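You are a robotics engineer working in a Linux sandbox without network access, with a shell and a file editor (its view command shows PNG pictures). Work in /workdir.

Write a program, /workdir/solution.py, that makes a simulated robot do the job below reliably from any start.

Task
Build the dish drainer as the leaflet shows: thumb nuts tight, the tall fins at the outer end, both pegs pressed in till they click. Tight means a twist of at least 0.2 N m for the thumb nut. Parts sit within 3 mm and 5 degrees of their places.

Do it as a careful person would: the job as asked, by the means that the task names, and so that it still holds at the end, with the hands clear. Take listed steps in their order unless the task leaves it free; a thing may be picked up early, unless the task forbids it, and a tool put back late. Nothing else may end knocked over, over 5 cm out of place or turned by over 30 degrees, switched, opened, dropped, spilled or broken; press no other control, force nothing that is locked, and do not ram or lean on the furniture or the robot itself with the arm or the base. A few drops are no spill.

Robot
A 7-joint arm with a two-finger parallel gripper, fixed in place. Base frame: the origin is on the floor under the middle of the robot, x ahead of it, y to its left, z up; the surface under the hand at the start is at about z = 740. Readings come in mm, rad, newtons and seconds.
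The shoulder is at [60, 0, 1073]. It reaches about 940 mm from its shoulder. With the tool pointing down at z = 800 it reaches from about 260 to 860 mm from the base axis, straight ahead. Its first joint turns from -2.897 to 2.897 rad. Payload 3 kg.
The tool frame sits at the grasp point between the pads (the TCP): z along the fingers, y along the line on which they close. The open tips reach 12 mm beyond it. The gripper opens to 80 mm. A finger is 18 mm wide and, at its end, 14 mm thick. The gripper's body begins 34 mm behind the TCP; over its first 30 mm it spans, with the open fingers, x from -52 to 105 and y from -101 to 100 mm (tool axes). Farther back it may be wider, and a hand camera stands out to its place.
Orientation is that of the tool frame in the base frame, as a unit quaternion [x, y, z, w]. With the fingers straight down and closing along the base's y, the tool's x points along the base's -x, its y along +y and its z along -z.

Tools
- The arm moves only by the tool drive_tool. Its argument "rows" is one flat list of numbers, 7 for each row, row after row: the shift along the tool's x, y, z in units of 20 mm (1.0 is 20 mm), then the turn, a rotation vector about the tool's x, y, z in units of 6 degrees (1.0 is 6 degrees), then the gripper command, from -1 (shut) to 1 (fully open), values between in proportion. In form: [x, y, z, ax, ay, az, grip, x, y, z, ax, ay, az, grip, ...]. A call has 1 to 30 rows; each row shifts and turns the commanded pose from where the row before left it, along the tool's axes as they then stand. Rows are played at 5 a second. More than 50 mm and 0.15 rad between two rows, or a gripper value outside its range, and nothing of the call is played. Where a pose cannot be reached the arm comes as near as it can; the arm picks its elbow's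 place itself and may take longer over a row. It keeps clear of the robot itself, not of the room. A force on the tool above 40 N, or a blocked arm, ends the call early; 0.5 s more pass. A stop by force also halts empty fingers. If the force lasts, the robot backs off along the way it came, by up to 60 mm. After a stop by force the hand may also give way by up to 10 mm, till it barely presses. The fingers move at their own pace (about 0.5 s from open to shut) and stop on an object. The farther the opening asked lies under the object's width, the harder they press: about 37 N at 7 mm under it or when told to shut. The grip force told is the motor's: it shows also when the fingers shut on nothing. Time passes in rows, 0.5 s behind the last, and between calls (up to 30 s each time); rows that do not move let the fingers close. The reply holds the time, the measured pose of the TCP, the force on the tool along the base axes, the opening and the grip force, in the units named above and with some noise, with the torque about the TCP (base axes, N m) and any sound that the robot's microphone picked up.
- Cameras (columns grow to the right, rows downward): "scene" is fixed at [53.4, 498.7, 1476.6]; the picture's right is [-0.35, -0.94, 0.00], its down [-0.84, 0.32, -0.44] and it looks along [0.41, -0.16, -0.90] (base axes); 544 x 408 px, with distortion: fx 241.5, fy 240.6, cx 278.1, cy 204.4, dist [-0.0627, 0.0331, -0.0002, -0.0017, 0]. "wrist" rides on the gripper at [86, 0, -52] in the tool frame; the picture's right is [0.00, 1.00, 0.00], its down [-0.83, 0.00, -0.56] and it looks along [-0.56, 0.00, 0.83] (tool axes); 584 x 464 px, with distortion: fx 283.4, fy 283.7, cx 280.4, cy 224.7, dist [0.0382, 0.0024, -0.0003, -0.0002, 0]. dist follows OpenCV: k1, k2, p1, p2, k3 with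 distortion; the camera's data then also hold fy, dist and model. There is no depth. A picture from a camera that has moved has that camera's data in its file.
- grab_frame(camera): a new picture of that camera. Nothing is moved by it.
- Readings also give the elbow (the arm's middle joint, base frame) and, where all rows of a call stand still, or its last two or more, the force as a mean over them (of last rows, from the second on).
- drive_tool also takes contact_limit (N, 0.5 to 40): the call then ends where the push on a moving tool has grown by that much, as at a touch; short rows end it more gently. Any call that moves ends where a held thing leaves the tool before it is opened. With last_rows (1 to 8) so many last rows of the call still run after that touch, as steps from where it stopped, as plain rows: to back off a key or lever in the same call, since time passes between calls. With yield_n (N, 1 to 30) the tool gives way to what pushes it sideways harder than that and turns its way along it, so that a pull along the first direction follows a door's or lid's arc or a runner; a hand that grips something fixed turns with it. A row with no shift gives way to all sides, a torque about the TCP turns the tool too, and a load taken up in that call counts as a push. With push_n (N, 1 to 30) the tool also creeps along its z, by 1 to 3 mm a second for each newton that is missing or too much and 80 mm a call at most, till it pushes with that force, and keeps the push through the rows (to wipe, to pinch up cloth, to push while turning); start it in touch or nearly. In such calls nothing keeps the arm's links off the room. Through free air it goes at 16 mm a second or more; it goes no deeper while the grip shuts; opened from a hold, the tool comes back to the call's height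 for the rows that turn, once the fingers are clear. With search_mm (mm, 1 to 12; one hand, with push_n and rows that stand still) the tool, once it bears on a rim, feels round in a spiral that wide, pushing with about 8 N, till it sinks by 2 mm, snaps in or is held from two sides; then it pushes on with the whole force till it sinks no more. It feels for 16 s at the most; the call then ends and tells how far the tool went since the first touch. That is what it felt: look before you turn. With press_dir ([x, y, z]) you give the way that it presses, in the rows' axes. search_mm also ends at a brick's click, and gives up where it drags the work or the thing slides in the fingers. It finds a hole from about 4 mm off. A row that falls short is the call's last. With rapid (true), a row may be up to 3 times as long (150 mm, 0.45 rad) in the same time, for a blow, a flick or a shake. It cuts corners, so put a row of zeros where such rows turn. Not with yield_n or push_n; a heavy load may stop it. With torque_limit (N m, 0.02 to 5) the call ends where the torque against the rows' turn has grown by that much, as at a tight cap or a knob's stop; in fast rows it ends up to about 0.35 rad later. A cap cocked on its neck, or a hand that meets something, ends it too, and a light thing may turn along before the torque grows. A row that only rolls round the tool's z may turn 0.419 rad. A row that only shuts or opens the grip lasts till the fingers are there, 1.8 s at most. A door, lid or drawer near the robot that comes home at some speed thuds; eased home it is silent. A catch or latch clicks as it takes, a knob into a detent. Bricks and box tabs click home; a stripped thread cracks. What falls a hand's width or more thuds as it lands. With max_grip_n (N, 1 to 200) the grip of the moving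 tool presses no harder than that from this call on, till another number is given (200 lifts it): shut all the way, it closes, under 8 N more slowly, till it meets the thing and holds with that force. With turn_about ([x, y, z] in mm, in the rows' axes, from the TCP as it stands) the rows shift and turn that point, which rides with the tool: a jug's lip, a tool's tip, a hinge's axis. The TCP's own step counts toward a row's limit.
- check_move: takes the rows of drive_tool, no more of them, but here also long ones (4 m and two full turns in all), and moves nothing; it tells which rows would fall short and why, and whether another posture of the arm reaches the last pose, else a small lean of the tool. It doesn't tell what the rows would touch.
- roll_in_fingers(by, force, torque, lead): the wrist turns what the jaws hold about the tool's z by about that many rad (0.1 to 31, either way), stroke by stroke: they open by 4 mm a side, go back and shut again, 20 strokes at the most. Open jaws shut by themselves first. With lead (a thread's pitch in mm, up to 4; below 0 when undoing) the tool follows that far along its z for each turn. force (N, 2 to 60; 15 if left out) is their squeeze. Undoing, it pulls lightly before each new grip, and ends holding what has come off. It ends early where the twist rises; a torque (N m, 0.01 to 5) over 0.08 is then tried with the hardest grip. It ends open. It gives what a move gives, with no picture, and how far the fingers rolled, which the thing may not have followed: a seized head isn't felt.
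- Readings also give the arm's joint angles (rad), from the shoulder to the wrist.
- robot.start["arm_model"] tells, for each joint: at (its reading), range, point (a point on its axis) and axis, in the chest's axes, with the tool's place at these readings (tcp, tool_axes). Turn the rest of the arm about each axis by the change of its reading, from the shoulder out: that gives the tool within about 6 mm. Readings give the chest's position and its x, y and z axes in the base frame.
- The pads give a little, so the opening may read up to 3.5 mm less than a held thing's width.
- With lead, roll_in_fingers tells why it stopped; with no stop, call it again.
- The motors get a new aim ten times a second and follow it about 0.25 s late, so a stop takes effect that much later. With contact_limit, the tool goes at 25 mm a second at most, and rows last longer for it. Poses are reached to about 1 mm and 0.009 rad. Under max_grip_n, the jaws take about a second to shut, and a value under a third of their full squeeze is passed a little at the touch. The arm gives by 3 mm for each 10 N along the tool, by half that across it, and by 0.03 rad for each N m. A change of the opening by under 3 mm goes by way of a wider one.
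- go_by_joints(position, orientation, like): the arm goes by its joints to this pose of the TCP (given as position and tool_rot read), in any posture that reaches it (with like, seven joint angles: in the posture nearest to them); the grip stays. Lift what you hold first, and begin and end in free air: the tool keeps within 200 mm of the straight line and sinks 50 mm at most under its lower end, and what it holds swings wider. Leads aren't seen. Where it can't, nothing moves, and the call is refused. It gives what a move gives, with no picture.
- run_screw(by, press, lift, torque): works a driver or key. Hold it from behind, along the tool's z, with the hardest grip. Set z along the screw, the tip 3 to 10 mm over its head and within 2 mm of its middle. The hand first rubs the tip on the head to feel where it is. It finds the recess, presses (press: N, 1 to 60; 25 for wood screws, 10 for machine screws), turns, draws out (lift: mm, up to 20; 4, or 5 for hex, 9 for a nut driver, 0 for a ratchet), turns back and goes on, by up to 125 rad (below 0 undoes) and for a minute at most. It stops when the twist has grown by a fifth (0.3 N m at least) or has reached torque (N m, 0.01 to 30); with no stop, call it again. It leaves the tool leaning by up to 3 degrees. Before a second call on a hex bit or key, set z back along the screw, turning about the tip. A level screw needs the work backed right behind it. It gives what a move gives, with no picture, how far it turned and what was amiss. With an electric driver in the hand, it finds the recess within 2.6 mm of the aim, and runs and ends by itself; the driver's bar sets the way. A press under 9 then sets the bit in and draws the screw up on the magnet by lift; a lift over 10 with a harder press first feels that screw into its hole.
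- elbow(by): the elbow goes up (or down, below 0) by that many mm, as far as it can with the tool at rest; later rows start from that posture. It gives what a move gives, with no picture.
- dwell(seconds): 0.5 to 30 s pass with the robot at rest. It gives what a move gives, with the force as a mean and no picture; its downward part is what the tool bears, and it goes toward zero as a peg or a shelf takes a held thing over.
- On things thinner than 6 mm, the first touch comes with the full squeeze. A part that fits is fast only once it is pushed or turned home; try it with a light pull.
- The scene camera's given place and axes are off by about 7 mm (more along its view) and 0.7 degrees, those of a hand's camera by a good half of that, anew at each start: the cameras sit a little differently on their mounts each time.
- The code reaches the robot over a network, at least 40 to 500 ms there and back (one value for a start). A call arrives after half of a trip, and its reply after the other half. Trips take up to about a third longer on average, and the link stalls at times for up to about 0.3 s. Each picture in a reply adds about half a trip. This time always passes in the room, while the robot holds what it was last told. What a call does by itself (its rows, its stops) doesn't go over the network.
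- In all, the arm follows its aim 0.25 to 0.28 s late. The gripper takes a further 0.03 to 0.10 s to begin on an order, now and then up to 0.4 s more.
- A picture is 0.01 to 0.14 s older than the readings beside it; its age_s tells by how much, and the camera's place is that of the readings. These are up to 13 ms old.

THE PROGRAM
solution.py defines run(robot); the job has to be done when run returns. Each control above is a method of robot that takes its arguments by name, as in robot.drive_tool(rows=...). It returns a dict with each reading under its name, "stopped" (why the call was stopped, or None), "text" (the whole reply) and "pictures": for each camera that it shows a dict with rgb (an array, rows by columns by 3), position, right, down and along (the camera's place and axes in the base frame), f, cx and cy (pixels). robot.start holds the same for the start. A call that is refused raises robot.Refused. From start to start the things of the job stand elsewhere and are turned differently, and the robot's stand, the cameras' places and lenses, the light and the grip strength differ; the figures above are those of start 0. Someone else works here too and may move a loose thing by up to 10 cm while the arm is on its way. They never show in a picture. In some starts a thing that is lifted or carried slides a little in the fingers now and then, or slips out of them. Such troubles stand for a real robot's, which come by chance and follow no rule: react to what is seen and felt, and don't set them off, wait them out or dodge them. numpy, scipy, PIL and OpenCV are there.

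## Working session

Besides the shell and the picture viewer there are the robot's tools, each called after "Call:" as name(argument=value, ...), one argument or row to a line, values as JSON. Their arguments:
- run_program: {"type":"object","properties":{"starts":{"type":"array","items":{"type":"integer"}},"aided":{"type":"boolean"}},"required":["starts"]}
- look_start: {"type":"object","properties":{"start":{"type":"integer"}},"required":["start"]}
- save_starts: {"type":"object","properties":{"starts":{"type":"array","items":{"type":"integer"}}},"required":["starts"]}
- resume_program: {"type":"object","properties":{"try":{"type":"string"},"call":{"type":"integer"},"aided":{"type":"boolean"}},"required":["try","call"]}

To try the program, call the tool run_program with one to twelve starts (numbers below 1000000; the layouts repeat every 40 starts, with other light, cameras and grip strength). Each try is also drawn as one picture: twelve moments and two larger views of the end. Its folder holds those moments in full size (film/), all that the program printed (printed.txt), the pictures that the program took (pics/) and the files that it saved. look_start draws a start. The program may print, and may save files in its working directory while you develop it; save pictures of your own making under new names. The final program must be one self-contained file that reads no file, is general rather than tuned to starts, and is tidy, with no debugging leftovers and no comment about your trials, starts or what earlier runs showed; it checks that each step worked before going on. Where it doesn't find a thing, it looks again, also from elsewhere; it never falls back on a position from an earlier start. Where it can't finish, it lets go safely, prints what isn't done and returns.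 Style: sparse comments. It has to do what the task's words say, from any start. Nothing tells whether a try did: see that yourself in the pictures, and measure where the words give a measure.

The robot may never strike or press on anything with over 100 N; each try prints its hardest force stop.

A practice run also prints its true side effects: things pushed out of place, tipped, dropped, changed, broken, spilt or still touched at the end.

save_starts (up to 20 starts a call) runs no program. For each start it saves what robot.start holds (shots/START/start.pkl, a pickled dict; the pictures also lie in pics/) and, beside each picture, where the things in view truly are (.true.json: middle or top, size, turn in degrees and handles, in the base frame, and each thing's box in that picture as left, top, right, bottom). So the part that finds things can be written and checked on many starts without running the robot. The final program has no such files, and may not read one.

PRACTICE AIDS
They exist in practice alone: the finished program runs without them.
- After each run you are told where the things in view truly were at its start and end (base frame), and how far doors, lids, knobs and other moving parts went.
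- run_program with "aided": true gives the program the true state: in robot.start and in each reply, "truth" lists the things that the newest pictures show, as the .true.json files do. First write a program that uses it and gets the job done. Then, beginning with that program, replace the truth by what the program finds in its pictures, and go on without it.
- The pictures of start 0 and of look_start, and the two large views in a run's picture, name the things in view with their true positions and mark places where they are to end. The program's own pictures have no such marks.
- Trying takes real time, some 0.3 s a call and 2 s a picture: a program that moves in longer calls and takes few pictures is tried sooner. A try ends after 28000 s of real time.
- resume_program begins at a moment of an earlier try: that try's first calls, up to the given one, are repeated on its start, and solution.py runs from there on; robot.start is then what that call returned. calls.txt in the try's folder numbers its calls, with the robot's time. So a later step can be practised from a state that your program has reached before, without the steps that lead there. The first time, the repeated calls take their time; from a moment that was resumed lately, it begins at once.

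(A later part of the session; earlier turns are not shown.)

```bash
cd /workdir; cat src/g_plan.py src/f_arm.py
```

```text
HEADROOM = 140.0


def gap(points, boxes):
    """The least distance between the points and the boxes; negative if a point is inside."""
    low, high = boxes.min((0, 1)) - 30, boxes.max((0, 1)) + 30
    for axis in (2, 0, 1):
        points = points[(points[:, axis] > low[axis]) & (points[:, axis] < high[axis])]
    out = abs(points[:, None] - boxes.mean(1)) - (boxes[:, 1] - boxes[:, 0]) / 2
    return (norm(np.maximum(out, 0), axis=2) + np.minimum(out.max(2), 0)).min(initial=30.0)


def lowest(pose, boxes):
    return pose[2, 3] + (boxes * pose[2, :3]).min(1).sum(1).min()


def finger_boxes(opening):
    return np.array([[(-9, side * opening / 2, -36), (9, side * (opening / 2 + 14), 12)] for side in (1, -1)])


def finger_gap(points, opening):
    sideways = abs(points[:, 1]) + FLARE * np.clip(points[:, 2] + 6, -25, 0)
    return gap(np.c_[points[:, 0], sideways, points[:, 2]], finger_boxes(opening)[:1])


def standoff(scene, tool):
    """The pose from which the tool comes in along its own axis."""
    return tool @ frame(z=-np.clip(scene.table + HEADROOM - tool[2, 3], 64, 125))


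class Room:
    """The free space around the known parts, leaving out the one that is handled."""

    def __init__(self, scene, without=None):
        self.scene, self.table, self.without = scene, scene.table, without
        self.cloud = np.vstack([np.zeros((0, 3))]
                               + [part.skin for part in scene.parts if part is not without])
        self.cloud = self.cloud[self.cloud[:, 2] > scene.table + 2]
        self.tall = cKDTree(self.cloud[self.cloud[:, 2] > scene.table + 60])
        self.cells = {}

    def around(self, tool):
        middle = tool[:3, 3] - 90 * tool[:3, 2]
        cell = tuple(np.round(middle / 40))
        if cell not in self.cells:
            self.cells[cell] = self.cloud[norm(self.cloud - 40 * np.array(cell), axis=1) < 230]
        return self.cells[cell]

    def gaps(self, tool, opening, load=None):
        """The room left to the fingers and the load, and to the rest of the hand and the arm."""
        near = lowest(tool, finger_boxes(opening)) - self.table + 2
        far = lowest(tool, BODY_BOXES) - self.table
        joints = posture(tool) if min(near, far) > 0 else None
        if joints is None:
            return -99.0, -99.0
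        points = carry(inv(tool), self.around(tool))
        near = min(near, finger_gap(points, opening))
        if load is not None:
            pose, box = tool @ load[0], np.array([[load[1].low, load[1].high]])
            near = min(near, gap(carry(inv(pose), self.cloud), box), lowest(pose, box) - self.table)
        elbow, wrist, hub = joints
        links = np.array([hub, wrist, 0.8 * wrist + 0.2 * elbow, 0.6 * wrist + 0.4 * elbow])
        arm = min(self.tall.query(links, distance_upper_bound=110)[0].min(), links[:, 2].min() - self.table)
        return near, min(far, gap(points, BODY_BOXES), arm - 70)

    def crowding(self, tool, opening):
        """A cost for the lack of room on the way in to this pose, and for an awkward wrist."""
        cost = 0.0
        for pose in (tool, standoff(self.scene, tool), tool @ frame(z=-40), tool @ frame(z=-16)):
            fingers, body = self.gaps(pose, opening)
            if fingers < 0.3 or body < 3:
                return np.inf
            cost = max(cost, 6 * ramp(fingers, 5, 0) ** 2 + 6 * ramp(body, 22, 0) ** 2)
        return cost + abs(to_polar(tool)[3] - 20) / 400 + angle(tool[:3, 2], -UP) / 25

    def route(self, start, goal, opening, load=None):
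        """Poses that swing round the robot, as low as the things on the way allow."""
        a, b = to_polar(start), to_polar(goal)
        level = max(a[2], b[2], self.table + (HEADROOM + 12 if load is None else 0))
        stride, swing = (42, 7.5) if load is None else (26, 6)
        best, most = None, -np.inf
        for extra, radius in sorted(itertools.product(range(0, 351, 25), (900, 680, 560, 440)),
                                    key=lambda way: way[0] - way[1] / 4):
            stops = [a, a.copy(), b.copy(), b]
            for stop in stops[1:3]:
                stop[1:3] = min(stop[1], radius), level + extra
            poses = []
            for p, q in zip(stops, stops[1:]):
                length = norm((q - p)[:3] * (np.radians(max(p[1], q[1])), 1, 1))
                turn = norm((q - p)[3:] + (q - p)[0] * np.eye(3)[0])
                count = int(np.ceil(max(length / stride, turn / swing)))
                poses += [from_polar(*(p + (q - p) * (i + 1) / count)) for i in range(count)]
            spare = np.inf
            for pose in poses:
                near = min(norm(pose[:3, 3] - end[:3, 3]) for end in (start, goal))
                spare = min(spare, min(self.gaps(pose, opening, load)) - min(20, 2 + near / 4))
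                if spare <= most:
                    break
            if spare >= 0:
                return poses or [goal]
            if spare > most:
                best, most = poses, spare
        return best if most > -15 else None

    def sweep(self, tool):
        """A range through which the upright hand may turn here, as wide as there is room for."""
        turns = np.arange(-90.0, 171.0, 5.0)
        room = np.array([self.gaps(from_polar(*to_polar(tool)[:3], turn), 34)[1] for turn in turns])
        for margin, enough in ((18, 120), (14, 90), (10, 55), (7, 35), (4, 15)):
            ends = np.flatnonzero(np.diff(np.r_[False, room > margin, False])).reshape(-1, 2)
            low, high = max(turns[ends - (0, 1)], key=np.ptp, default=(0, 0))
            if high - low >= enough:
                spare = max(0, high - low - 180) / 2
                return low + spare, high - spare
        raise Failed('there is no room to turn a nut')


class Grip:
    """A way to hold a part. The tool may come in askew: the closing fingers then turn the part."""

    def __init__(self, pose, approach, width, opening, cost):
        self.pose, self.approach = pose, approach
        self.width, self.opening, self.cost = width, opening, cost


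def pinches(kind):
    """Each spot to grip by: the part's rest, the place, heading and width, and the ways to come in.

    A way is the play of the fingers, and the angles by which they lean and are turned.
    """
    def leaning(play, slant):
        return [(play, slant, 0), (play, -slant, 0)]

    square, flat = [(14, 0, 0), (6, 0, 0)], resting(kind, 90)
    plate = leaning(8, 6) + leaning(22, 18) + leaning(30, 33)
    if kind == 'rail':
        return [(resting(kind, 0, roll), (x, 0, 0), 0, 22 if roll == 90 else 20, square + leaning(16, 20))
                for roll in (0, 90, 180) for x in (0, 27, -27, 54, -54, 84, -84)]
    if kind == 'nut':
        return [(resting(kind, pitch), (x, 0, 0), 0, 24.5, square) for pitch in (0, 90, 180) for x in (0, 5, -5)]
    if kind in FIN_HEIGHTS:
        height = FIN_HEIGHTS[kind]
        edge = [(frame(), (0, y, height - 3 * (height > 80) - y * y / 270), 90, 10,
                 [(8, 0, 0), (3.5, 0, 0)] + plate + leaning(40, 45)) for y in (0, 25, -25, 48, -48)]
        foot = [(flat, (0.5 - height / 2, 0, 0), 0, 68.4, [(7.6, 0, 0)] + leaning(9, 12))]
        return edge + foot + [(flat, (0, 0, 0), 90, height, [(14, 0, 0)] + leaning(17, 25))] * (height < 70)
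    if kind == 'holder':
        wall = [(16, 0, 0), (24, 0, 26), (24, 0, -26)] + leaning(24, 15)
        return ([(resting(kind, pitch), (x, 0, z), 0, 58, [(18, 0, 0), (8, 0, 0)])
                 for pitch, z in ((0, 70), (90, 88), (180, 70)) for x in (0, 25, -25)]
                + [(frame(), (48.5, y, 74), 90, 3, wall) for y in (0, 8, -8)]
                + [(resting(kind, 0, 90), (x, -37, 28), 90, 3, wall[:1]) for x in (48.5, -48.5)])
    if kind == 'divider':
        return [(frame(), (0, 0, 94), 90, 5, square + plate)] + [
            (flat, (x, 0, 0), 0, 50, square + leaning(18, 20)) for x in (43, 0)]
    return [(frame(), (0, 0, 112), 0, 16.8, square + leaning(20, 20)),
            (flat, (50, 0, 0), 0, 16.8, square)] + [(flat, (x, 0, 0), 0, 15, square) for x in (30, 0, -30)]


@functools.lru_cache(None)
def grips(kind):
    skin, found = SHAPES[kind].skin, []
    for (rest, (x, y, z), yaw, width, ways), back, pitch in itertools.product(
            pinches(kind), (0, 180), (0, 12, -12, 24, -24, 36, -36, 48, -48)):
        ground = 3.0 if np.ptp(skin @ rest[2, :3]) > 12 else 1.2
        tips = 12 * np.cos(np.radians(pitch)) + 9 * np.sin(np.radians(abs(pitch)))
        spot, tool = inv(rest) @ frame(x, y, max(z, ground + tips), yaw + back), frame(pitch=pitch) @ HAND_DOWN
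        if gap(carry(inv(spot @ tool), skin), BODY_BOXES) < 4:
            continue
        for rank, (play, slant, turn) in enumerate(ways):
            approach = spot @ frame(yaw=turn) @ tool @ frame(roll=slant)
            cost = abs(pitch) / 9 + np.hypot(x, y) / 20 + abs(slant + turn) / 4 + 1.5 * (rank > 0)
            if finger_gap(carry(inv(approach), skin), width + play) > 0.3:
                found.append(Grip(spot @ tool, approach, width, width + play, cost))
    return found


class Stop:
    """A pose, on another part or in the room, in which a held part may be let go."""

    def __init__(self, base, pose, engage=0.0, cost=0.0, rest=None, lean=0.0):
        self.base, self.pose, self.engage, self.cost, self.lean = base, pose, engage, cost, lean
        self.rest = pose if rest is None else rest
        self.final = base is not None and base.kind == 'slab'

    def place(self, pose):
        return pose if self.base is None else self.base.pose @ pose


def seat_stops(slab, kind, seat):
    """Ways to reach a seat, by the lean of the part and the height at which sliding in ends."""
    ways = {'nut': [(0, 5.7)], 'peg': [(0, 5.4)], 'divider': [(0, 0), (0, 10)],
            'short fin': [(0, 0), (3, 0.5), (5, 1.5), (7, 3), (9, 4), (11, 4)]}.get(kind, [(0, 0)])
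    return [Stop(slab, seat @ frame(z=16 + height, pitch=lean) @ frame(z=-16) @ twin,
                 ENGAGE[kind] - height, rank, seat, lean)
            for rank, (lean, height) in enumerate(ways) for twin in twins(kind)]


def rim_stops(holder, kind):
    """A fin that is held by its foot can be stood up across the holder's rim."""
    return [Stop(holder, frame(x, 0, 82) @ twin) for x in (-34, 34) for twin in twins(kind)]


def free_patches(room):
    """A few roomy points on the table, within easy reach."""
    grid = np.array([from_polar(azimuth, radius, 0, 0)[:2, 3]
                     for azimuth in range(-60, 121, 2) for radius in range(320, 700, 15)])
    inside = np.array([cv2.pointPolygonTest(room.scene.border, tuple(point), True) for point in grid])
    space, headroom = (cKDTree(cloud[:, :2]).query(grid)[0] for cloud in (room.cloud, room.tall.data))
    merit = np.minimum(space, 60) + 0.3 * np.minimum(headroom, 220) + np.minimum(inside, 50)
    merit[(inside < 10) | (space < 25)] = 0
    for _ in range(5):
        if merit.max() > 0:
            best = grid[merit.argmax()]
            merit[norm(grid - best, axis=1) < 100] = 0
            yield best


def relay_stops(room, kind):
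    """Where a part can be set down to be taken with another grip."""
    scene, stops = room.scene, []
    for stand, twin in itertools.product(scene.of('stand'), twins(kind)):
        if kind == 'peg':
            stops += [Stop(stand, frame(x, 0, 6) @ twin, 12) for x in STAND_HOLES]
        elif kind == 'divider':
            stops.append(Stop(stand, frame(STAND_SLOT, 0, 18) @ twin, 18))
    for holder in scene.loose('holder'):
        if kind in FIN_HEIGHTS and holder.pose[2, 2] > 0.999:
            stops += rim_stops(holder, kind)
    for patch, (pitch, roll) in itertools.product(free_patches(room), RESTS[kind]):
        if kind in ('peg', 'divider') and not pitch:
            continue
        # A nut is too low to be turned a full quarter in one grip, and is left to tip the rest.
        for yaw, short in itertools.product(range(0, 360, 30), (0, 17, -17) if kind == 'nut' else (0,)):
            place = frame(*patch, scene.table, yaw)
            stops.append(Stop(None, place @ resting(kind, pitch + short, roll), 0, abs(short) / 4,
                              place @ resting(kind, pitch, roll) if short else None))
    free, others = [], {}
    for stop in stops:
        if stop.base not in others:
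            others[stop.base] = cKDTree(np.vstack(
                [part.skin for part in scene.parts if part not in (stop.base, room.without)]))
        skin = carry(stop.place(stop.pose), SHAPES[kind].skin[::5])
        if others[stop.base].query(skin, distance_upper_bound=9)[0].min() > 9:
            free.append(stop)
    return free


class Planner:
    """Chooses the grips, and the relays between them, that bring a part to one of its last stops."""

    def __init__(self, scene, part, last_stops):
        self.room, self.kind, self.known = Room(scene, part), part.kind, {}
        self.last_stops = sorted(last_stops, key=lambda stop: stop.cost)
        self.grips = sorted(grips(part.kind), key=lambda grip: grip.cost)

    def remember(self, key, compute):
            self.known[key] = compute()

    def crowding(self, tool, opening):
        if tool[2, 2] > 0.01 or abs(tool[2, 1]) > 0.6:
            return np.inf
        key = (*np.round(tool[:3].ravel(), 2) + 0.0, opening)
        return self.remember(key, lambda: self.room.crowding(tool, opening))

    def can_grip(self, pose):
        return any(self.crowding(pose @ twin @ grip.approach, grip.opening) < np.inf
                   for grip in self.grips for twin in twins(self.kind))

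    def best_grip(self, pose, relays):
        """The least cost of going on from a pose with so many relays, the grip, and the pose to grip."""
        best, poses = (np.inf, None, None), [pose @ twin for twin in twins(self.kind)]
        for grip in self.grips:
            if grip.cost + 14 * relays >= best[0]:
                break
            if self.known.get((grip, relays)) == np.inf:
                continue
            for twin in poses:
                cost = grip.cost + self.crowding(twin @ grip.approach, grip.opening)
                if cost + 14 * relays < best[0]:
                    cost += self.remember((grip, relays), lambda: self.best_stop(grip.pose, grip, relays)[0])
                    best = min(best, (cost, grip, twin), key=lambda way: way[0])
        return best

    def onward(self, relays):
        """The relay stops from which the part can go on, the least costly first."""
        stops = self.remember('stops', lambda: relay_stops(self.room, self.kind))
        costs = [stop.cost + self.remember((stop.place(stop.rest).tobytes(), relays), lambda: self.best_grip(
            stop.place(stop.rest), relays)[0]) for stop in stops]
        return sorted((way for way in zip(costs, stops) if way[0] < np.inf), key=lambda way: way[0])

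    def best_stop(self, hold, grip, relays):
        """The least cost of going on with the part in the hand, and where to take it."""
        if relays:
            ways = self.remember(relays, lambda: self.onward(relays - 1))
        else:
            ways = [(stop.cost, stop) for stop in self.last_stops]
        best = np.inf, None
        for cost, stop in ways:
            if cost + 3 * relays >= best[0]:
                break
            cost += self.crowding(stop.place(stop.pose) @ hold, release(self.kind, grip, stop))
            best = min(best, (cost, stop), key=lambda way: way[0])
        return best


def release(kind, grip, stop):
    """How far the fingers open at a stop."""
    return min(grip.opening, grip.width + (3.5 if kind in FIN_HEIGHTS and stop.final else 9))


def plan_drag(scene, part):
    """Where the shut fingers can press on a part, and the shift that takes it to the most room."""
    room, skin = Room(scene, part), part.skin
    solid, plan = cKDTree(room.cloud), cKDTree(room.cloud[:, :2])
    shifts = []
    for bearing in range(0, 360, 15):
        contacts = np.sum(solid.query(skin[::4])[0] < 3)
        for length in range(10, 121, 10):
            shift = frame(yaw=bearing)[:3, 0] * length
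            if np.sum(solid.query(skin[::4] + shift)[0] < 3) > contacts + 0.02 * len(skin[::4]):
                break
            middle = part.middle + shift
            space = min(plan.query((skin[::4] + shift)[:, :2])[0].min(), 30)
            outside = min(0, cv2.pointPolygonTest(scene.border, tuple(middle[:2]), True))
            far = max(0, abs(norm((middle - SHOULDER)[:2]) - 520) - 160)
            shifts.append((space + (outside - far) / 3 - length / 20, shift))
    spots = part.middle[:2] + np.vstack([(0, 0), ring(0, 0, 14, 6), ring(0, 0, 30, 10)])
    for _, shift in sorted(shifts, key=lambda way: -way[0]):
        for spot, turn in itertools.product(spots, (20, 65, -25, 110, -70, 155)):
            distances = norm(skin[:, :2] - spot, axis=1)
            if distances.min() < 4:
                tool = from_polar(*to_polar(frame(*spot))[:2], skin[distances < 13, 2].max() + 12, turn)
                path = [shifted(tool, share * shift) for share in (0, 0.25, 0.5, 0.75, 1)]
                if all(room.crowding(pose, 0) < np.inf for pose in path):
                    return tool, shift
    raise Failed(f'no way was found to pick up the {part.kind}')
WRIST_RANGE = (-100.0, 175.0)


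def to_polar(tool):
    """Azimuth, radius, height, turn of the wrist, and the tool's lean on two axes."""
    out = tool[:3, 3] - SHOULDER
    axes = (frame(yaw=-heading(out)) @ tool @ HAND_DOWN)[:3, :3]
    lean = np.cross(UP, axes[:, 2])
    lean *= angle(UP, axes[:, 2]) / max(norm(lean), 1e-9)
    turn = heading(Rotation.from_rotvec(-lean, degrees=True).apply(axes[:, 0]))
    return np.array([heading(out), norm(out[:2]), tool[2, 3], (turn + 135) % 360 - 135, *lean[:2]])


def from_polar(azimuth, radius, height, turn, side=0.0, inward=0.0):
    return (frame(*SHOULDER[:2], yaw=azimuth) @ twist([radius, 0, height, side, inward, 0])
            @ frame(yaw=turn) @ HAND_DOWN)


def posture(tool):
    """Where the elbow and the two wrist joints are for this pose; None if it is out of reach."""
    fingers = tool[:3, 2]
    hub = tool[:3, 3] - 207 * fingers - SHOULDER
    left = unit(cross(UP, hub))
    out = unit(cross(fingers, left))
    for _ in range(3):
        wrist = hub - 88 * out
        span, left = np.clip(norm(wrist), 200, 718), unit(cross(UP, wrist))
        along = (326.6 ** 2 - 392.8 ** 2 + span ** 2) / (2 * span)
        elbow = unit(wrist) * along + cross(unit(wrist), left) * np.sqrt(326.6 ** 2 - along ** 2)
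        forearm = unit(wrist - elbow + 0.215 * cross(left, wrist - elbow))
        hinge = cross(forearm, fingers)
        hinge = hinge * (1 if hinge @ left > -0.25 * norm(hinge) else -1) + 0.1 * left
        out = unit(cross(fingers, hinge))
    bend = np.degrees(np.arctan2(forearm @ out, forearm @ fingers))
    turn = np.degrees(np.arctan2(-tool[:3, 0] @ cross(out, fingers), -tool[:3, 0] @ out))
    if not (225 < norm(wrist) < 711 and -25 < bend < 165
            and WRIST_RANGE[0] <= (turn + 135) % 360 - 135 <= WRIST_RANGE[1]):
        return None
    return SHOULDER + elbow, SHOULDER + wrist, SHOULDER + hub


class Arm:
    """Moves the tool through poses given in the frame in which the pictures are measured."""

    def __init__(self, robot):
        self.robot, self.heard = robot, ''
        self.read(robot.start)
        self.see(robot.start)
        self.aim, self.doubt, self.opening = self.pose, 1.0, self.width

    def read(self, reply):
        self.reading = rigid(Rotation.from_quat(reply['tool_rot']).as_matrix(), reply['position'])
        self.force, self.torque = np.array(reply['force']), np.array(reply['torque'])
        self.width, self.stopped = reply['grip_width'], reply.get('stopped')
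        self.heard += str(reply.get('heard') or '')

    def see(self, reply):
        view = View(reply['pictures']['wrist'], self.width)
        self.bias = view.tool[:3, 3] - self.reading[:3, 3]
        return view

    def look(self):
        return self.see(self.robot.grab_frame(camera='wrist'))

    @property
    def pose(self):
        return shifted(self.reading, self.bias)

    def play(self, rows, **options):
        grip = float(np.clip(self.opening / 40 - 1, -1, 1))
        for first in range(0, len(rows), 30):
            flat = [float(value) for row in rows[first:first + 30] for value in (*row, grip)]
            self.read(self.robot.drive_tool(rows=flat, **options))
            if self.stopped and "row's line" in self.stopped:
                self.aim = shifted(self.aim, UP * (self.pose[2, 3] - self.aim[2, 3]))
                return False
            if self.stopped or 'push_n' in options:
                self.aim = self.pose
                return not self.stopped
        # Each stop scatters a little, so the commanded pose is estimated from several of them.
        steps = 20 * norm(np.array(rows)[:, :3], axis=1)
        self.doubt += (0.003 * steps.sum()) ** 2 + 0.02
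        if steps.any() and norm(self.force) < 2.5:
            gain = self.doubt / (self.doubt + 0.36 + (0.035 * steps.max()) ** 2)
            error = np.clip(untwist(inv(self.aim) @ self.pose), -4, 4)
            self.aim = self.aim @ twist(error * np.repeat([gain, 0.15], 3))
            self.doubt *= 1 - gain
        return True

    def go(self, *poses, step=45.0, turn=8.0, still=0, **options):
        """Goes through the poses in straight lines; False if the move was stopped."""
        rows = []
        for pose in poses:
            way = untwist(inv(self.aim) @ pose)
            count = int(max(1, np.ceil(norm(way[:3]) / step), np.ceil(norm(way[3:]) / turn)))
            for i in range(count):
                shift = Rotation.from_rotvec(-way[3:] * i / count, degrees=True).apply(way[:3])
                rows.append(np.r_[shift / 20, way[3:] / 6] / count)
            self.aim = pose
        return self.play(rows + [np.zeros(6)] * still, **options)

    def rise(self, by, **options):
        return self.go(shifted(self.aim, by * UP), **options)

    def roll(self, by, step, sink=0.0, **options):
        count = int(np.ceil(abs(by) / step)) or 1
        self.aim = self.aim @ frame(z=sink, yaw=by)
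        row = np.array([0, 0, sink / 20, 0, 0, by / 6]) / count
        return self.play([row] * count, **options)

    def jaws(self, opening, squeeze=200):
        self.opening = opening
        self.play([np.zeros(6)], max_grip_n=squeeze)


def looking_at(point, bearing, slant, distance):
    """The pose of the tool from which the camera sees the point, clear of the fingers."""
    tool = frame(yaw=bearing, pitch=34 - slant) @ HAND_DOWN
    camera = tool @ CAMERA_MOUNT
    return shifted(tool, point - distance * (camera[:3, 2] - 0.15 * camera[:3, 1]) - camera[:3, 3])
```

```bash
cd /workdir; cat src/a_head.py src/c_view.py src/d_scene.py src/y_dev.py src/x_common.py
```

```text
"""Builds the dish drainer.

Every part has a small 3D model. The models are fitted to the edges in wrist pictures, and they
tell the planner where the hand has room. Lengths are in mm, angles in degrees, poses are 4x4.
"""
import contextlib
import functools
import itertools

import cv2
import numpy as np
from numpy.linalg import inv, norm
from scipy.spatial import cKDTree
from scipy.spatial.transform import Rotation

UP = np.array([0.0, 0.0, 1.0])
SHOULDER = np.array([60.0, 0.0, 1073.0])
TABLE = 740.0
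SLAB_THICKNESS = 17.0
RAIL_HEIGHT = 22.0
RAIL_MIDDLE = -72.0
RAIL_SIDES = (-45.0, 45.0)
HOLES = (-104.0, 104.0)
NOTCHES = [27.0 * (i - 2.5) for i in range(6)]
STUDS = [(RAIL_MIDDLE + x, y) for x in HOLES for y in RAIL_SIDES]
STUD_HEIGHT = 33.0
SOCKETS = [(85.0, -42.0), (160.0, -42.0)]
FRAME = (124.8, 38.2)
RACK_SLOTS = [34.0 * (i - 2.5) for i in range(6)]
STAND_SLOT, STAND_HOLES = -56.0, (0.0, 56.0)
FIN_HEIGHTS = {'tall fin': 95.0, 'short fin': 62.0}
STOCK = {'rack': 1, 'stand': 1, 'rail': 2, 'nut': 4, 'tall fin': 3, 'short fin': 3, 'holder': 1,
         'divider': 1, 'peg': 2}


class Failed(Exception):
    """The job cannot go on."""


class NoWay(Failed):
    """No grip leads from where a part lies to where it should go."""


class Setback(Exception):
    """A step went wrong and may be tried again."""


def frame(x=0.0, y=0.0, z=0.0, yaw=0.0, pitch=0.0, roll=0.0):
    turn = Rotation.from_euler('xyz', [roll, pitch, yaw], degrees=True)
    return rigid(turn.as_matrix(), (x, y, z))


def rigid(axes, origin):
    pose = np.eye(4)
    pose[:3, :3], pose[:3, 3] = axes, origin
    return pose


def twist(six):
    return rigid(Rotation.from_rotvec(six[3:], degrees=True).as_matrix(), six[:3])


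def untwist(pose):
    return np.r_[pose[:3, 3], Rotation.from_matrix(pose[:3, :3]).as_rotvec(degrees=True)]


def carry(pose, points):
    return np.asarray(points, float) @ pose[:3, :3].T + pose[:3, 3]


def shifted(pose, by):
    return rigid(pose[:3, :3], pose[:3, 3] + by)


def unit(vector):
    return vector / (norm(vector) + 1e-9)


def cross(a, b):
    return np.array([a[1] * b[2] - a[2] * b[1], a[2] * b[0] - a[0] * b[2], a[0] * b[1] - a[1] * b[0]])


def heading(vector):
    return np.degrees(np.arctan2(vector[1], vector[0]))


def angle(a, b):
    return np.degrees(np.arctan2(norm(cross(a, b)), a @ b))


def spaced(low, high, step):
    return np.linspace(low, high, max(1, int(np.ceil(abs(high - low) / step))) + 1)


def ring(x, y, radius, count):
    turn = np.arange(count) * 2 * np.pi / count
    return np.c_[x + radius * np.cos(turn), y + radius * np.sin(turn)]


def oblong(x0, x1, y0, y1):
    return np.array([(x0, y0), (x1, y0), (x1, y1), (x0, y1)], float)


HAND_DOWN = frame(pitch=180)
CAMERA_MOUNT = rigid(frame(pitch=-34.2, yaw=0)[:3, :3] @ frame(yaw=90)[:3, :3], (86.4, 0.0, -52.0))


def ramp(value, low, high):
    return np.clip((value - low) / (high - low), 0, 1)


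def sample(image, pixels, how=cv2.INTER_LINEAR):
    flat = pixels.reshape(-1, 2).astype(np.float32)
    grid = np.resize(flat, (len(flat) // 1024 + 1, 1024, 2))
    values = cv2.remap(image, grid, None, how, borderMode=cv2.BORDER_REPLICATE)
    depth = image.shape[2:]
    return values.reshape(-1, *depth)[:len(flat)].reshape(pixels.shape[:-1] + depth)


def edge_field(image, blur, strong):
    """Edge strength, up to one, along twice the edge's angle; clutter then sums to nothing."""
    image = cv2.GaussianBlur(image, (0, 0), 0.8)
    dx, dy = (cv2.Sobel(image, cv2.CV_32F, i, 1 - i) / 8 for i in (1, 0))
    field = np.dstack([(dx * dx - dy * dy).sum(2), 2 * (dx * dy).sum(2)])
    field /= (dx * dx + dy * dy).sum(2)[..., None] + strong ** 2
    return cv2.GaussianBlur(field, (0, 0), blur)


def doubled(normals):
    return np.stack([normals[..., 0] ** 2 - normals[..., 1] ** 2,
                     2 * normals[..., 0] * normals[..., 1]], -1)


class View:
    """One wrist picture, with the poses of the tool, the fingers and what they carry."""

    def __init__(self, picture, width):
        axes = np.column_stack([picture[key] for key in ('right', 'down', 'along')])
        camera = rigid(Rotation.from_matrix(axes).as_matrix(), picture['position'])
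        self.tool = camera @ inv(CAMERA_MOUNT)
        self.focus = np.array([picture['f'], picture.get('fy', picture['f'])])
        self.centre = np.array([picture['cx'], picture['cy']])
        self.lens = picture.get('dist', np.zeros(5))
        self.rgb = np.asarray(picture['rgb'], np.float32)[..., :3]
        self.size = np.array(self.rgb.shape[1::-1])
        self.smooth = cv2.GaussianBlur(255 * (self.rgb / 255) ** 1.6, (0, 0), 0.7)
        self.field = edge_field(self.rgb, 1.2, 5.0)
        self.fingers, self.carried = finger_shape(width), {}

    def pixels(self, points):
        x, y = np.moveaxis(points[..., :2] / np.maximum(points[..., 2:], 1), -1, 0)
        k1, k2, p1, p2, k3 = self.lens
        r = np.minimum(x * x + y * y, 4)
        gain = 1 + r * (k1 + r * (k2 + r * k3))
        return self.centre + self.focus * np.stack(
            [x * gain + 2 * p1 * x * y + p2 * (r + 2 * x * x),
             y * gain + 2 * p2 * x * y + p1 * (r + 2 * y * y)], -1)

    def covers(self, points):
        pixels = self.pixels(points)
        inside = (pixels > 4) & (pixels < self.size - (5, 14))
        return inside.all(-1) & (points[..., 2] > 20)

    def free(self, mount):
        """A mask of the picture without its border and the fingers."""
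        mask = np.zeros(self.size[::-1], np.float32)
        mask[5:-14, 5:-5] = 1
        pixels = self.pixels(carry(inv(mount), self.fingers.skin)).clip(-2000, 2000)
        for finger in np.split(pixels.astype(np.int32), 2):
            cv2.fillConvexPoly(mask, cv2.convexHull(finger), 0)
        return cv2.erode(mask, np.ones((7, 7), np.uint8))

    def nearest_edges(self, pixels, normals, reach):
        """How far along each normal the likeliest edge lies, and how strong it is."""
        steps = np.arange(-reach - 1.5, reach + 1.51, 0.5)
        lines = pixels[:, None] + steps[:, None] * normals[:, None]
        sideways = (normals[:, ::-1] * (-1, 1))[:, None]
        profile = sum(sample(self.smooth, lines + k * sideways, cv2.INTER_CUBIC) for k in (-1, 0, 1))
        slope = norm(profile[:, 4:] - profile[:, :-4], axis=2) / 6
        before, here, after, steps = slope[:, :-2], slope[:, 1:-1], slope[:, 2:], steps[3:-3]
        merit = np.sqrt(here) * np.exp(-(steps / reach) ** 2) * (here >= before) * (here > after)
        best = np.arange(len(pixels)), merit.argmax(1)
        bend = np.minimum(before[best] - 2 * here[best] + after[best], -1e-6)
        found = merit[best] > 0
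        offsets = steps[best[1]] + 0.25 * (before[best] - after[best]) / bend * found
        return offsets, here[best] * found


ON_TABLE = np.array([10.0, 10.0, 0.2, 0.05, 0.05, 8.0])


class Scene:
    """The parts as far as they are known, and the means to measure them in pictures."""

    def __init__(self):
        self.parts = []
        self.mount = CAMERA_MOUNT.copy()
        self.table, self.border = TABLE, None
        self.tint = np.ones(3)

    def of(self, kind):
        return [part for part in self.parts if part.kind == kind]

    def loose(self, kind):
        return [part for part in self.of(kind) if part.seat is None]

    def lacks(self, kind):
        return len(self.of(kind)) < STOCK[kind]

    def balance(self, views):
        """Takes the grey table top as the neutral colour."""
        rgb = np.vstack([view.rgb[view.size[1] // 3::4, ::4].reshape(-1, 3) for view in views])
        grey = (np.ptp(rgb, axis=1) < 0.25 * rgb.max(1)) & (abs(rgb.mean(1) - 90) < 45)
        self.tint = np.median(rgb[grey] / rgb[grey].mean(1, keepdims=True), axis=0)

    def shade(self, rgb, colour):
        """How much like the named colour these pixels are, from 0 to 1."""
        red, green, blue = np.moveaxis(rgb / self.tint.astype(np.float32) + 3, -1, 0)
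        warmth = (red - blue) / (red + blue)
        wood, teal = ramp(warmth, 0.16, 0.25), ramp((green - red) / (green + red), 0.06, 0.14)
        if colour in ('wood', 'teal'):
            return wood if colour == 'wood' else teal
        return (1 - wood) * (1 - teal) * (ramp(green, 110, 145) if colour == 'pale'
                                          else ramp(warmth, 0.09, 0.05))

    def in_sight(self, points, view, own=None):
        camera = view.tool @ self.mount
        seen = view.covers(carry(inv(camera), points))
        screens = [(view.fingers, view.tool, 1.5)]
        screens += [(part.shape, view.carried.get(part, part.pose), 0.3)
                    for part in self.parts if part is not own]
        screens += [(own.shape, own.pose, -0.3)] if own else []
        for shape, pose, grow in screens:
            if seen.any():
                back = inv(pose)
                seen[seen] = ~shape.hides(carry(back, points[seen]), carry(back, camera[:3, 3]), grow)
        return seen

    def outline(self, part, view):
        """The part's visible edge points: in the room, in the picture, and their normals there."""
        camera = view.tool @ self.mount
        points, tangents = part.shape.edges(carry(inv(part.pose), camera[:3, 3]))
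        points, tangents = carry(part.pose, points), tangents @ part.pose[:3, :3].T
        local = carry(inv(camera), points)
        pixels = view.pixels(local)
        along = view.pixels(local + 0.5 * tangents @ camera[:3, :3]) - pixels
        length = norm(along, axis=1)
        keep = self.in_sight(points, view, part) & (length * local[:, 2] > 0.12 * view.focus[0])
        return points[keep], pixels[keep], along[keep, ::-1] * (-1, 1) / length[keep, None]

    def search(self, part, views, pivot, spans, count=9):
        """Moves the part to the best of a grid of poses around the pivot."""
        grid = np.array(list(itertools.product(
            *[np.linspace(-span, span, count) if span else [0.0] for span in spans])))
        turns = Rotation.from_rotvec(grid[:, 3:], degrees=True).as_matrix()
        merit = np.zeros(len(grid))
        for view in views:
            points, _, normals = self.outline(part, view)
            skip = len(points) // 150 + 1
            moved = carry(inv(pivot), points[::skip]) @ turns.transpose(0, 2, 1) + grid[:, None, :3]
            pixels = view.pixels(carry(inv(view.tool @ self.mount) @ pivot, moved))
            merit += skip * (sample(view.field, pixels) * doubled(normals[::skip])).sum((1, 2))
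        best = grid[np.argmax(merit - 1e-3 * norm(grid, axis=1))]
        part.pose = pivot @ twist(best) @ inv(pivot) @ part.pose

    def fit(self, part, views, pivot, spread, reaches=(4, 3, 2, 2), calibrate=False):
        """Draws the model onto the edges in the pictures; may correct the camera's mount too."""
        first, mount = part.pose, self.mount
        stiffness = 1 / np.r_[spread, [10, 10, 10, 1, 1, 1] if calibrate else [1e-4] * 6] ** 2
        change = np.zeros(12)
        for reach in reaches:
            slopes, misses, weights = [np.zeros((0, 12))], [[]], [[]]
            for view in views:
                points, pixels, normals = self.outline(part, view)
                if not len(points):
                    continue
                offsets, strength = view.nearest_edges(pixels, normals, reach)
                camera = view.tool @ self.mount
                local = carry(inv(camera), points)
                pull = np.column_stack([((view.pixels(local + 0.1 * axis) - pixels) * normals).sum(1)
                                        for axis in np.eye(3)]) / 0.1
                push = pull @ camera[:3, :3].T @ pivot[:3, :3]
                lever = carry(inv(pivot), points) - change[:3]
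                slopes.append(np.c_[push, np.radians(np.cross(lever, push)),
                                    -pull, -np.radians(np.cross(local, pull))])
                misses.append(offsets)
                weights.append(ramp(strength, 2, 12))
            slopes, misses, weights = map(np.concatenate, (slopes, misses, weights))
            step = np.zeros(12)
            for width in np.geomspace(reach, max(0.5, reach / 5), 10):
                trust = weights / (1 + ((slopes @ step - misses) / width) ** 2) ** 2
                step = np.linalg.solve(slopes.T @ (slopes * trust[:, None]) + np.diag(stiffness),
                                       slopes.T @ (trust * misses) - stiffness * change)
            change += step
            part.pose = pivot @ twist(change[:6]) @ inv(pivot) @ first
            self.mount = mount @ twist(change[6:])

    def support(self, part, views):
        """The share of the part's visible edge points that the pictures bear out, and their number."""
        hits = total = 0
        for view in views:
            _, pixels, normals = self.outline(part, view)
            if len(pixels):
                offsets, strength = view.nearest_edges(pixels, normals, 2)
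                aligned = (sample(view.field, pixels) * doubled(normals)).sum(1) > 0.05
                hits += np.sum((abs(offsets) < 1.3) & (strength > 2.5) & aligned)
                total += len(pixels)
        return hits / max(total, 1), total

    def hue(self, part, views):
        """How far the part's visible surface has the colours it should have, from 0 to 1."""
        shape, skip = part.shape, len(part.shape.skin) // 300 + 1
        paint, inner = shape.paint[::skip], shape.inner[::skip]
        shades = {colour: [] for colour in set(paint) - {'any'}}
        for view in views:
            seen = self.in_sight(part.skin[::skip], view, part)
            rgb = sample(view.rgb, view.pixels(carry(inv(view.tool @ self.mount) @ part.pose, inner)))
            for colour, found in shades.items():
                found.extend(self.shade(rgb[seen & (paint == colour)], colour))
        weights = [min(len(found), 20) + 1e-6 for found in shades.values()]
        return np.average([np.mean(found or 0) for found in shades.values()], weights=weights)

    def likeness(self, part, views):
        share, count = self.support(part, views)
        return share * ramp(self.hue(part, views), 0.15, 0.6) * ramp(count, 0, 16)

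    def best_views(self, part, views, count=4):
        def worth(view):
            distance = norm((view.tool @ self.mount)[:3, 3] - part.middle)
            return len(self.outline(part, view)[0]) / distance
        return sorted(views, key=worth, reverse=True)[:count]

    def settle(self, part, views, span=6.0, turn=3.0):
        """Fits a part that is roughly placed on level ground, and tells how well it is seen."""
        views = self.best_views(part, views)
        pivot = frame(*part.middle)
        self.search(part, views, pivot, (span, span, 0, 0, 0, turn * (part.kind not in ROUND)))
        self.fit(part, views, pivot, ON_TABLE * (1, 1, 1, 1, 1, 0.01 if part.kind in ROUND else 1))
        return self.likeness(part, views)

    def refine(self, part, views):
        """Fits a part that is known well; it is moved to other edges only for a clearly better match."""
        start, trials = part.pose, []
        for span, penalty in ((0, 0.0), (4, 0.05)):
            part.pose = start
            trials.append((self.settle(part, views, span, span / 2) - penalty, part.pose))
        likeness, part.pose = max(trials, key=lambda trial: trial[0])
        return likeness

    def overlaps(self, part):
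        points = carry(part.pose, part.shape.inner[::3])
        inside = np.zeros(len(points), bool)
        for other in self.parts:
            local = carry(inv(other.pose), points)
            for planes in other.shape.solids:
                inside |= (local @ planes[:, :3].T + planes[:, 3]).max(1) < 0.5
        return inside.mean() > 0.2

    def is_reversed(self, holder, views):
        """Whether the holder's ends are mixed up: the open one shows light and shade, the base is plain."""
        votes = 0.0
        for view, (z, sign) in itertools.product(views, ((83, -1), (-1, 1))):
            points = carry(holder.pose, [(x, y, z) for x in range(-40, 41, 5) for y in range(-20, 21, 5)])
            camera, seen = view.tool @ self.mount, self.in_sight(points, view, holder)
            if seen.mean() > 0.3:
                grey = sample(view.rgb, view.pixels(carry(inv(camera), points[seen]))).mean(1)
                facing = abs(unit(camera[:3, 3] - points.mean(0)) @ holder.pose[:3, 2])
                votes += sign * facing * np.clip(grey.std() / grey.mean() - 0.12, -0.1, 0.1)
        return votes > 0


import pickle,traceback,time
np.set_printoptions(suppress=True,precision=1,linewidth=200)
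SPY=None
def note(*a): print('%4.0f'%(SPY.last['time_s'] if SPY else 0),*[round(float(x),2) if isinstance(x,(float,np.floating)) else x for x in a],file=LOG,flush=True)
LOG=open('log.txt','w') if 'lib' not in globals().get('__mode__','') else None
class Spy:
    def __init__(s,robot):
        global SPY; SPY=s
        s.r=robot; s.start=robot.start; s.Refused=robot.Refused; s.n=0; s.last=robot.start; s.truth=robot.start.get('truth',[])
    def __getattr__(s,name):
        f=getattr(s.r,name)
        def call(**kw):
            o=f(**kw); s.n+=1
            if 'position' in o: s.last=o
            if 'truth' in o: s.truth=o['truth']
            if o.get('stopped') and not any(w in o['stopped'] for w in('as much as was asked','torque grew','left the tool','it sank')): note('  WARN STOP',name,{k:v for k,v in kw.items() if k!='rows'},o['stopped'][:160],o['force'])
            if o.get('heard'): note('  HEARD',o['heard'])
            s.reply=o
            return o
        return call
_look=Hand.look
def look(self):
    v=_look(self); r=self.arm.robot; n=r.n
    o={**r.last,**r.reply,'mount':self.scene.mount,'tint':self.scene.tint,'parts':[(p.kind,p.pose,p.seat) for p in self.scene.parts],'held':self.scene.parts.index(self.held) if self.held else None}
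    pickle.dump(o,open('p%04d.pkl'%n,'wb')); note('  [p%04d]'%n)
    return v
Hand.look=look
_run=run
def run(robot):
    try: _run(robot)
    except Exception: note(traceback.format_exc()); print(traceback.format_exc()[-600:])
    note('END')
KINDS={'drainer slab':'slab','notched rail':'rail','tall plate fin':'tall fin','short plate fin':'short fin','cutlery holder':'holder','cutlery divider':'divider','drying peg':'peg','thumb nut':'nut','peg holder':'stand','fin holder':'rack'}
def true_parts(things):
    out=[]
    for t in things:
        k=KINDS.get(t['name'])
        if k: out.append(Part(k,frame(t['centre'][0],t['centre'][1],t['foot_top_z'][0]+(17 if k=='slab' else 0),t.get('yaw',0))))
    return out
def overlay(scene,view,parts=None,k=2):
    im=cv2.resize(view.rgb[:,:,::-1].astype(np.uint8),None,fx=k,fy=k,interpolation=cv2.INTER_CUBIC)
    for part in (scene.parts if parts is None else parts):
        _,px,n=scene.outline(part,view)
        if not len(px): continue
        off,st=view.nearest_edges(px,n,2)
        for p,o,s in zip(px,off,st):
            cv2.circle(im,tuple(int(a) for a in np.round((p*k+(k-1)/2)*16)),10*k,(0,255,0) if abs(o)<1 and s>2.5 else (255,0,255),-1,cv2.LINE_AA,4)
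    return im[::-1,::-1].copy()
```

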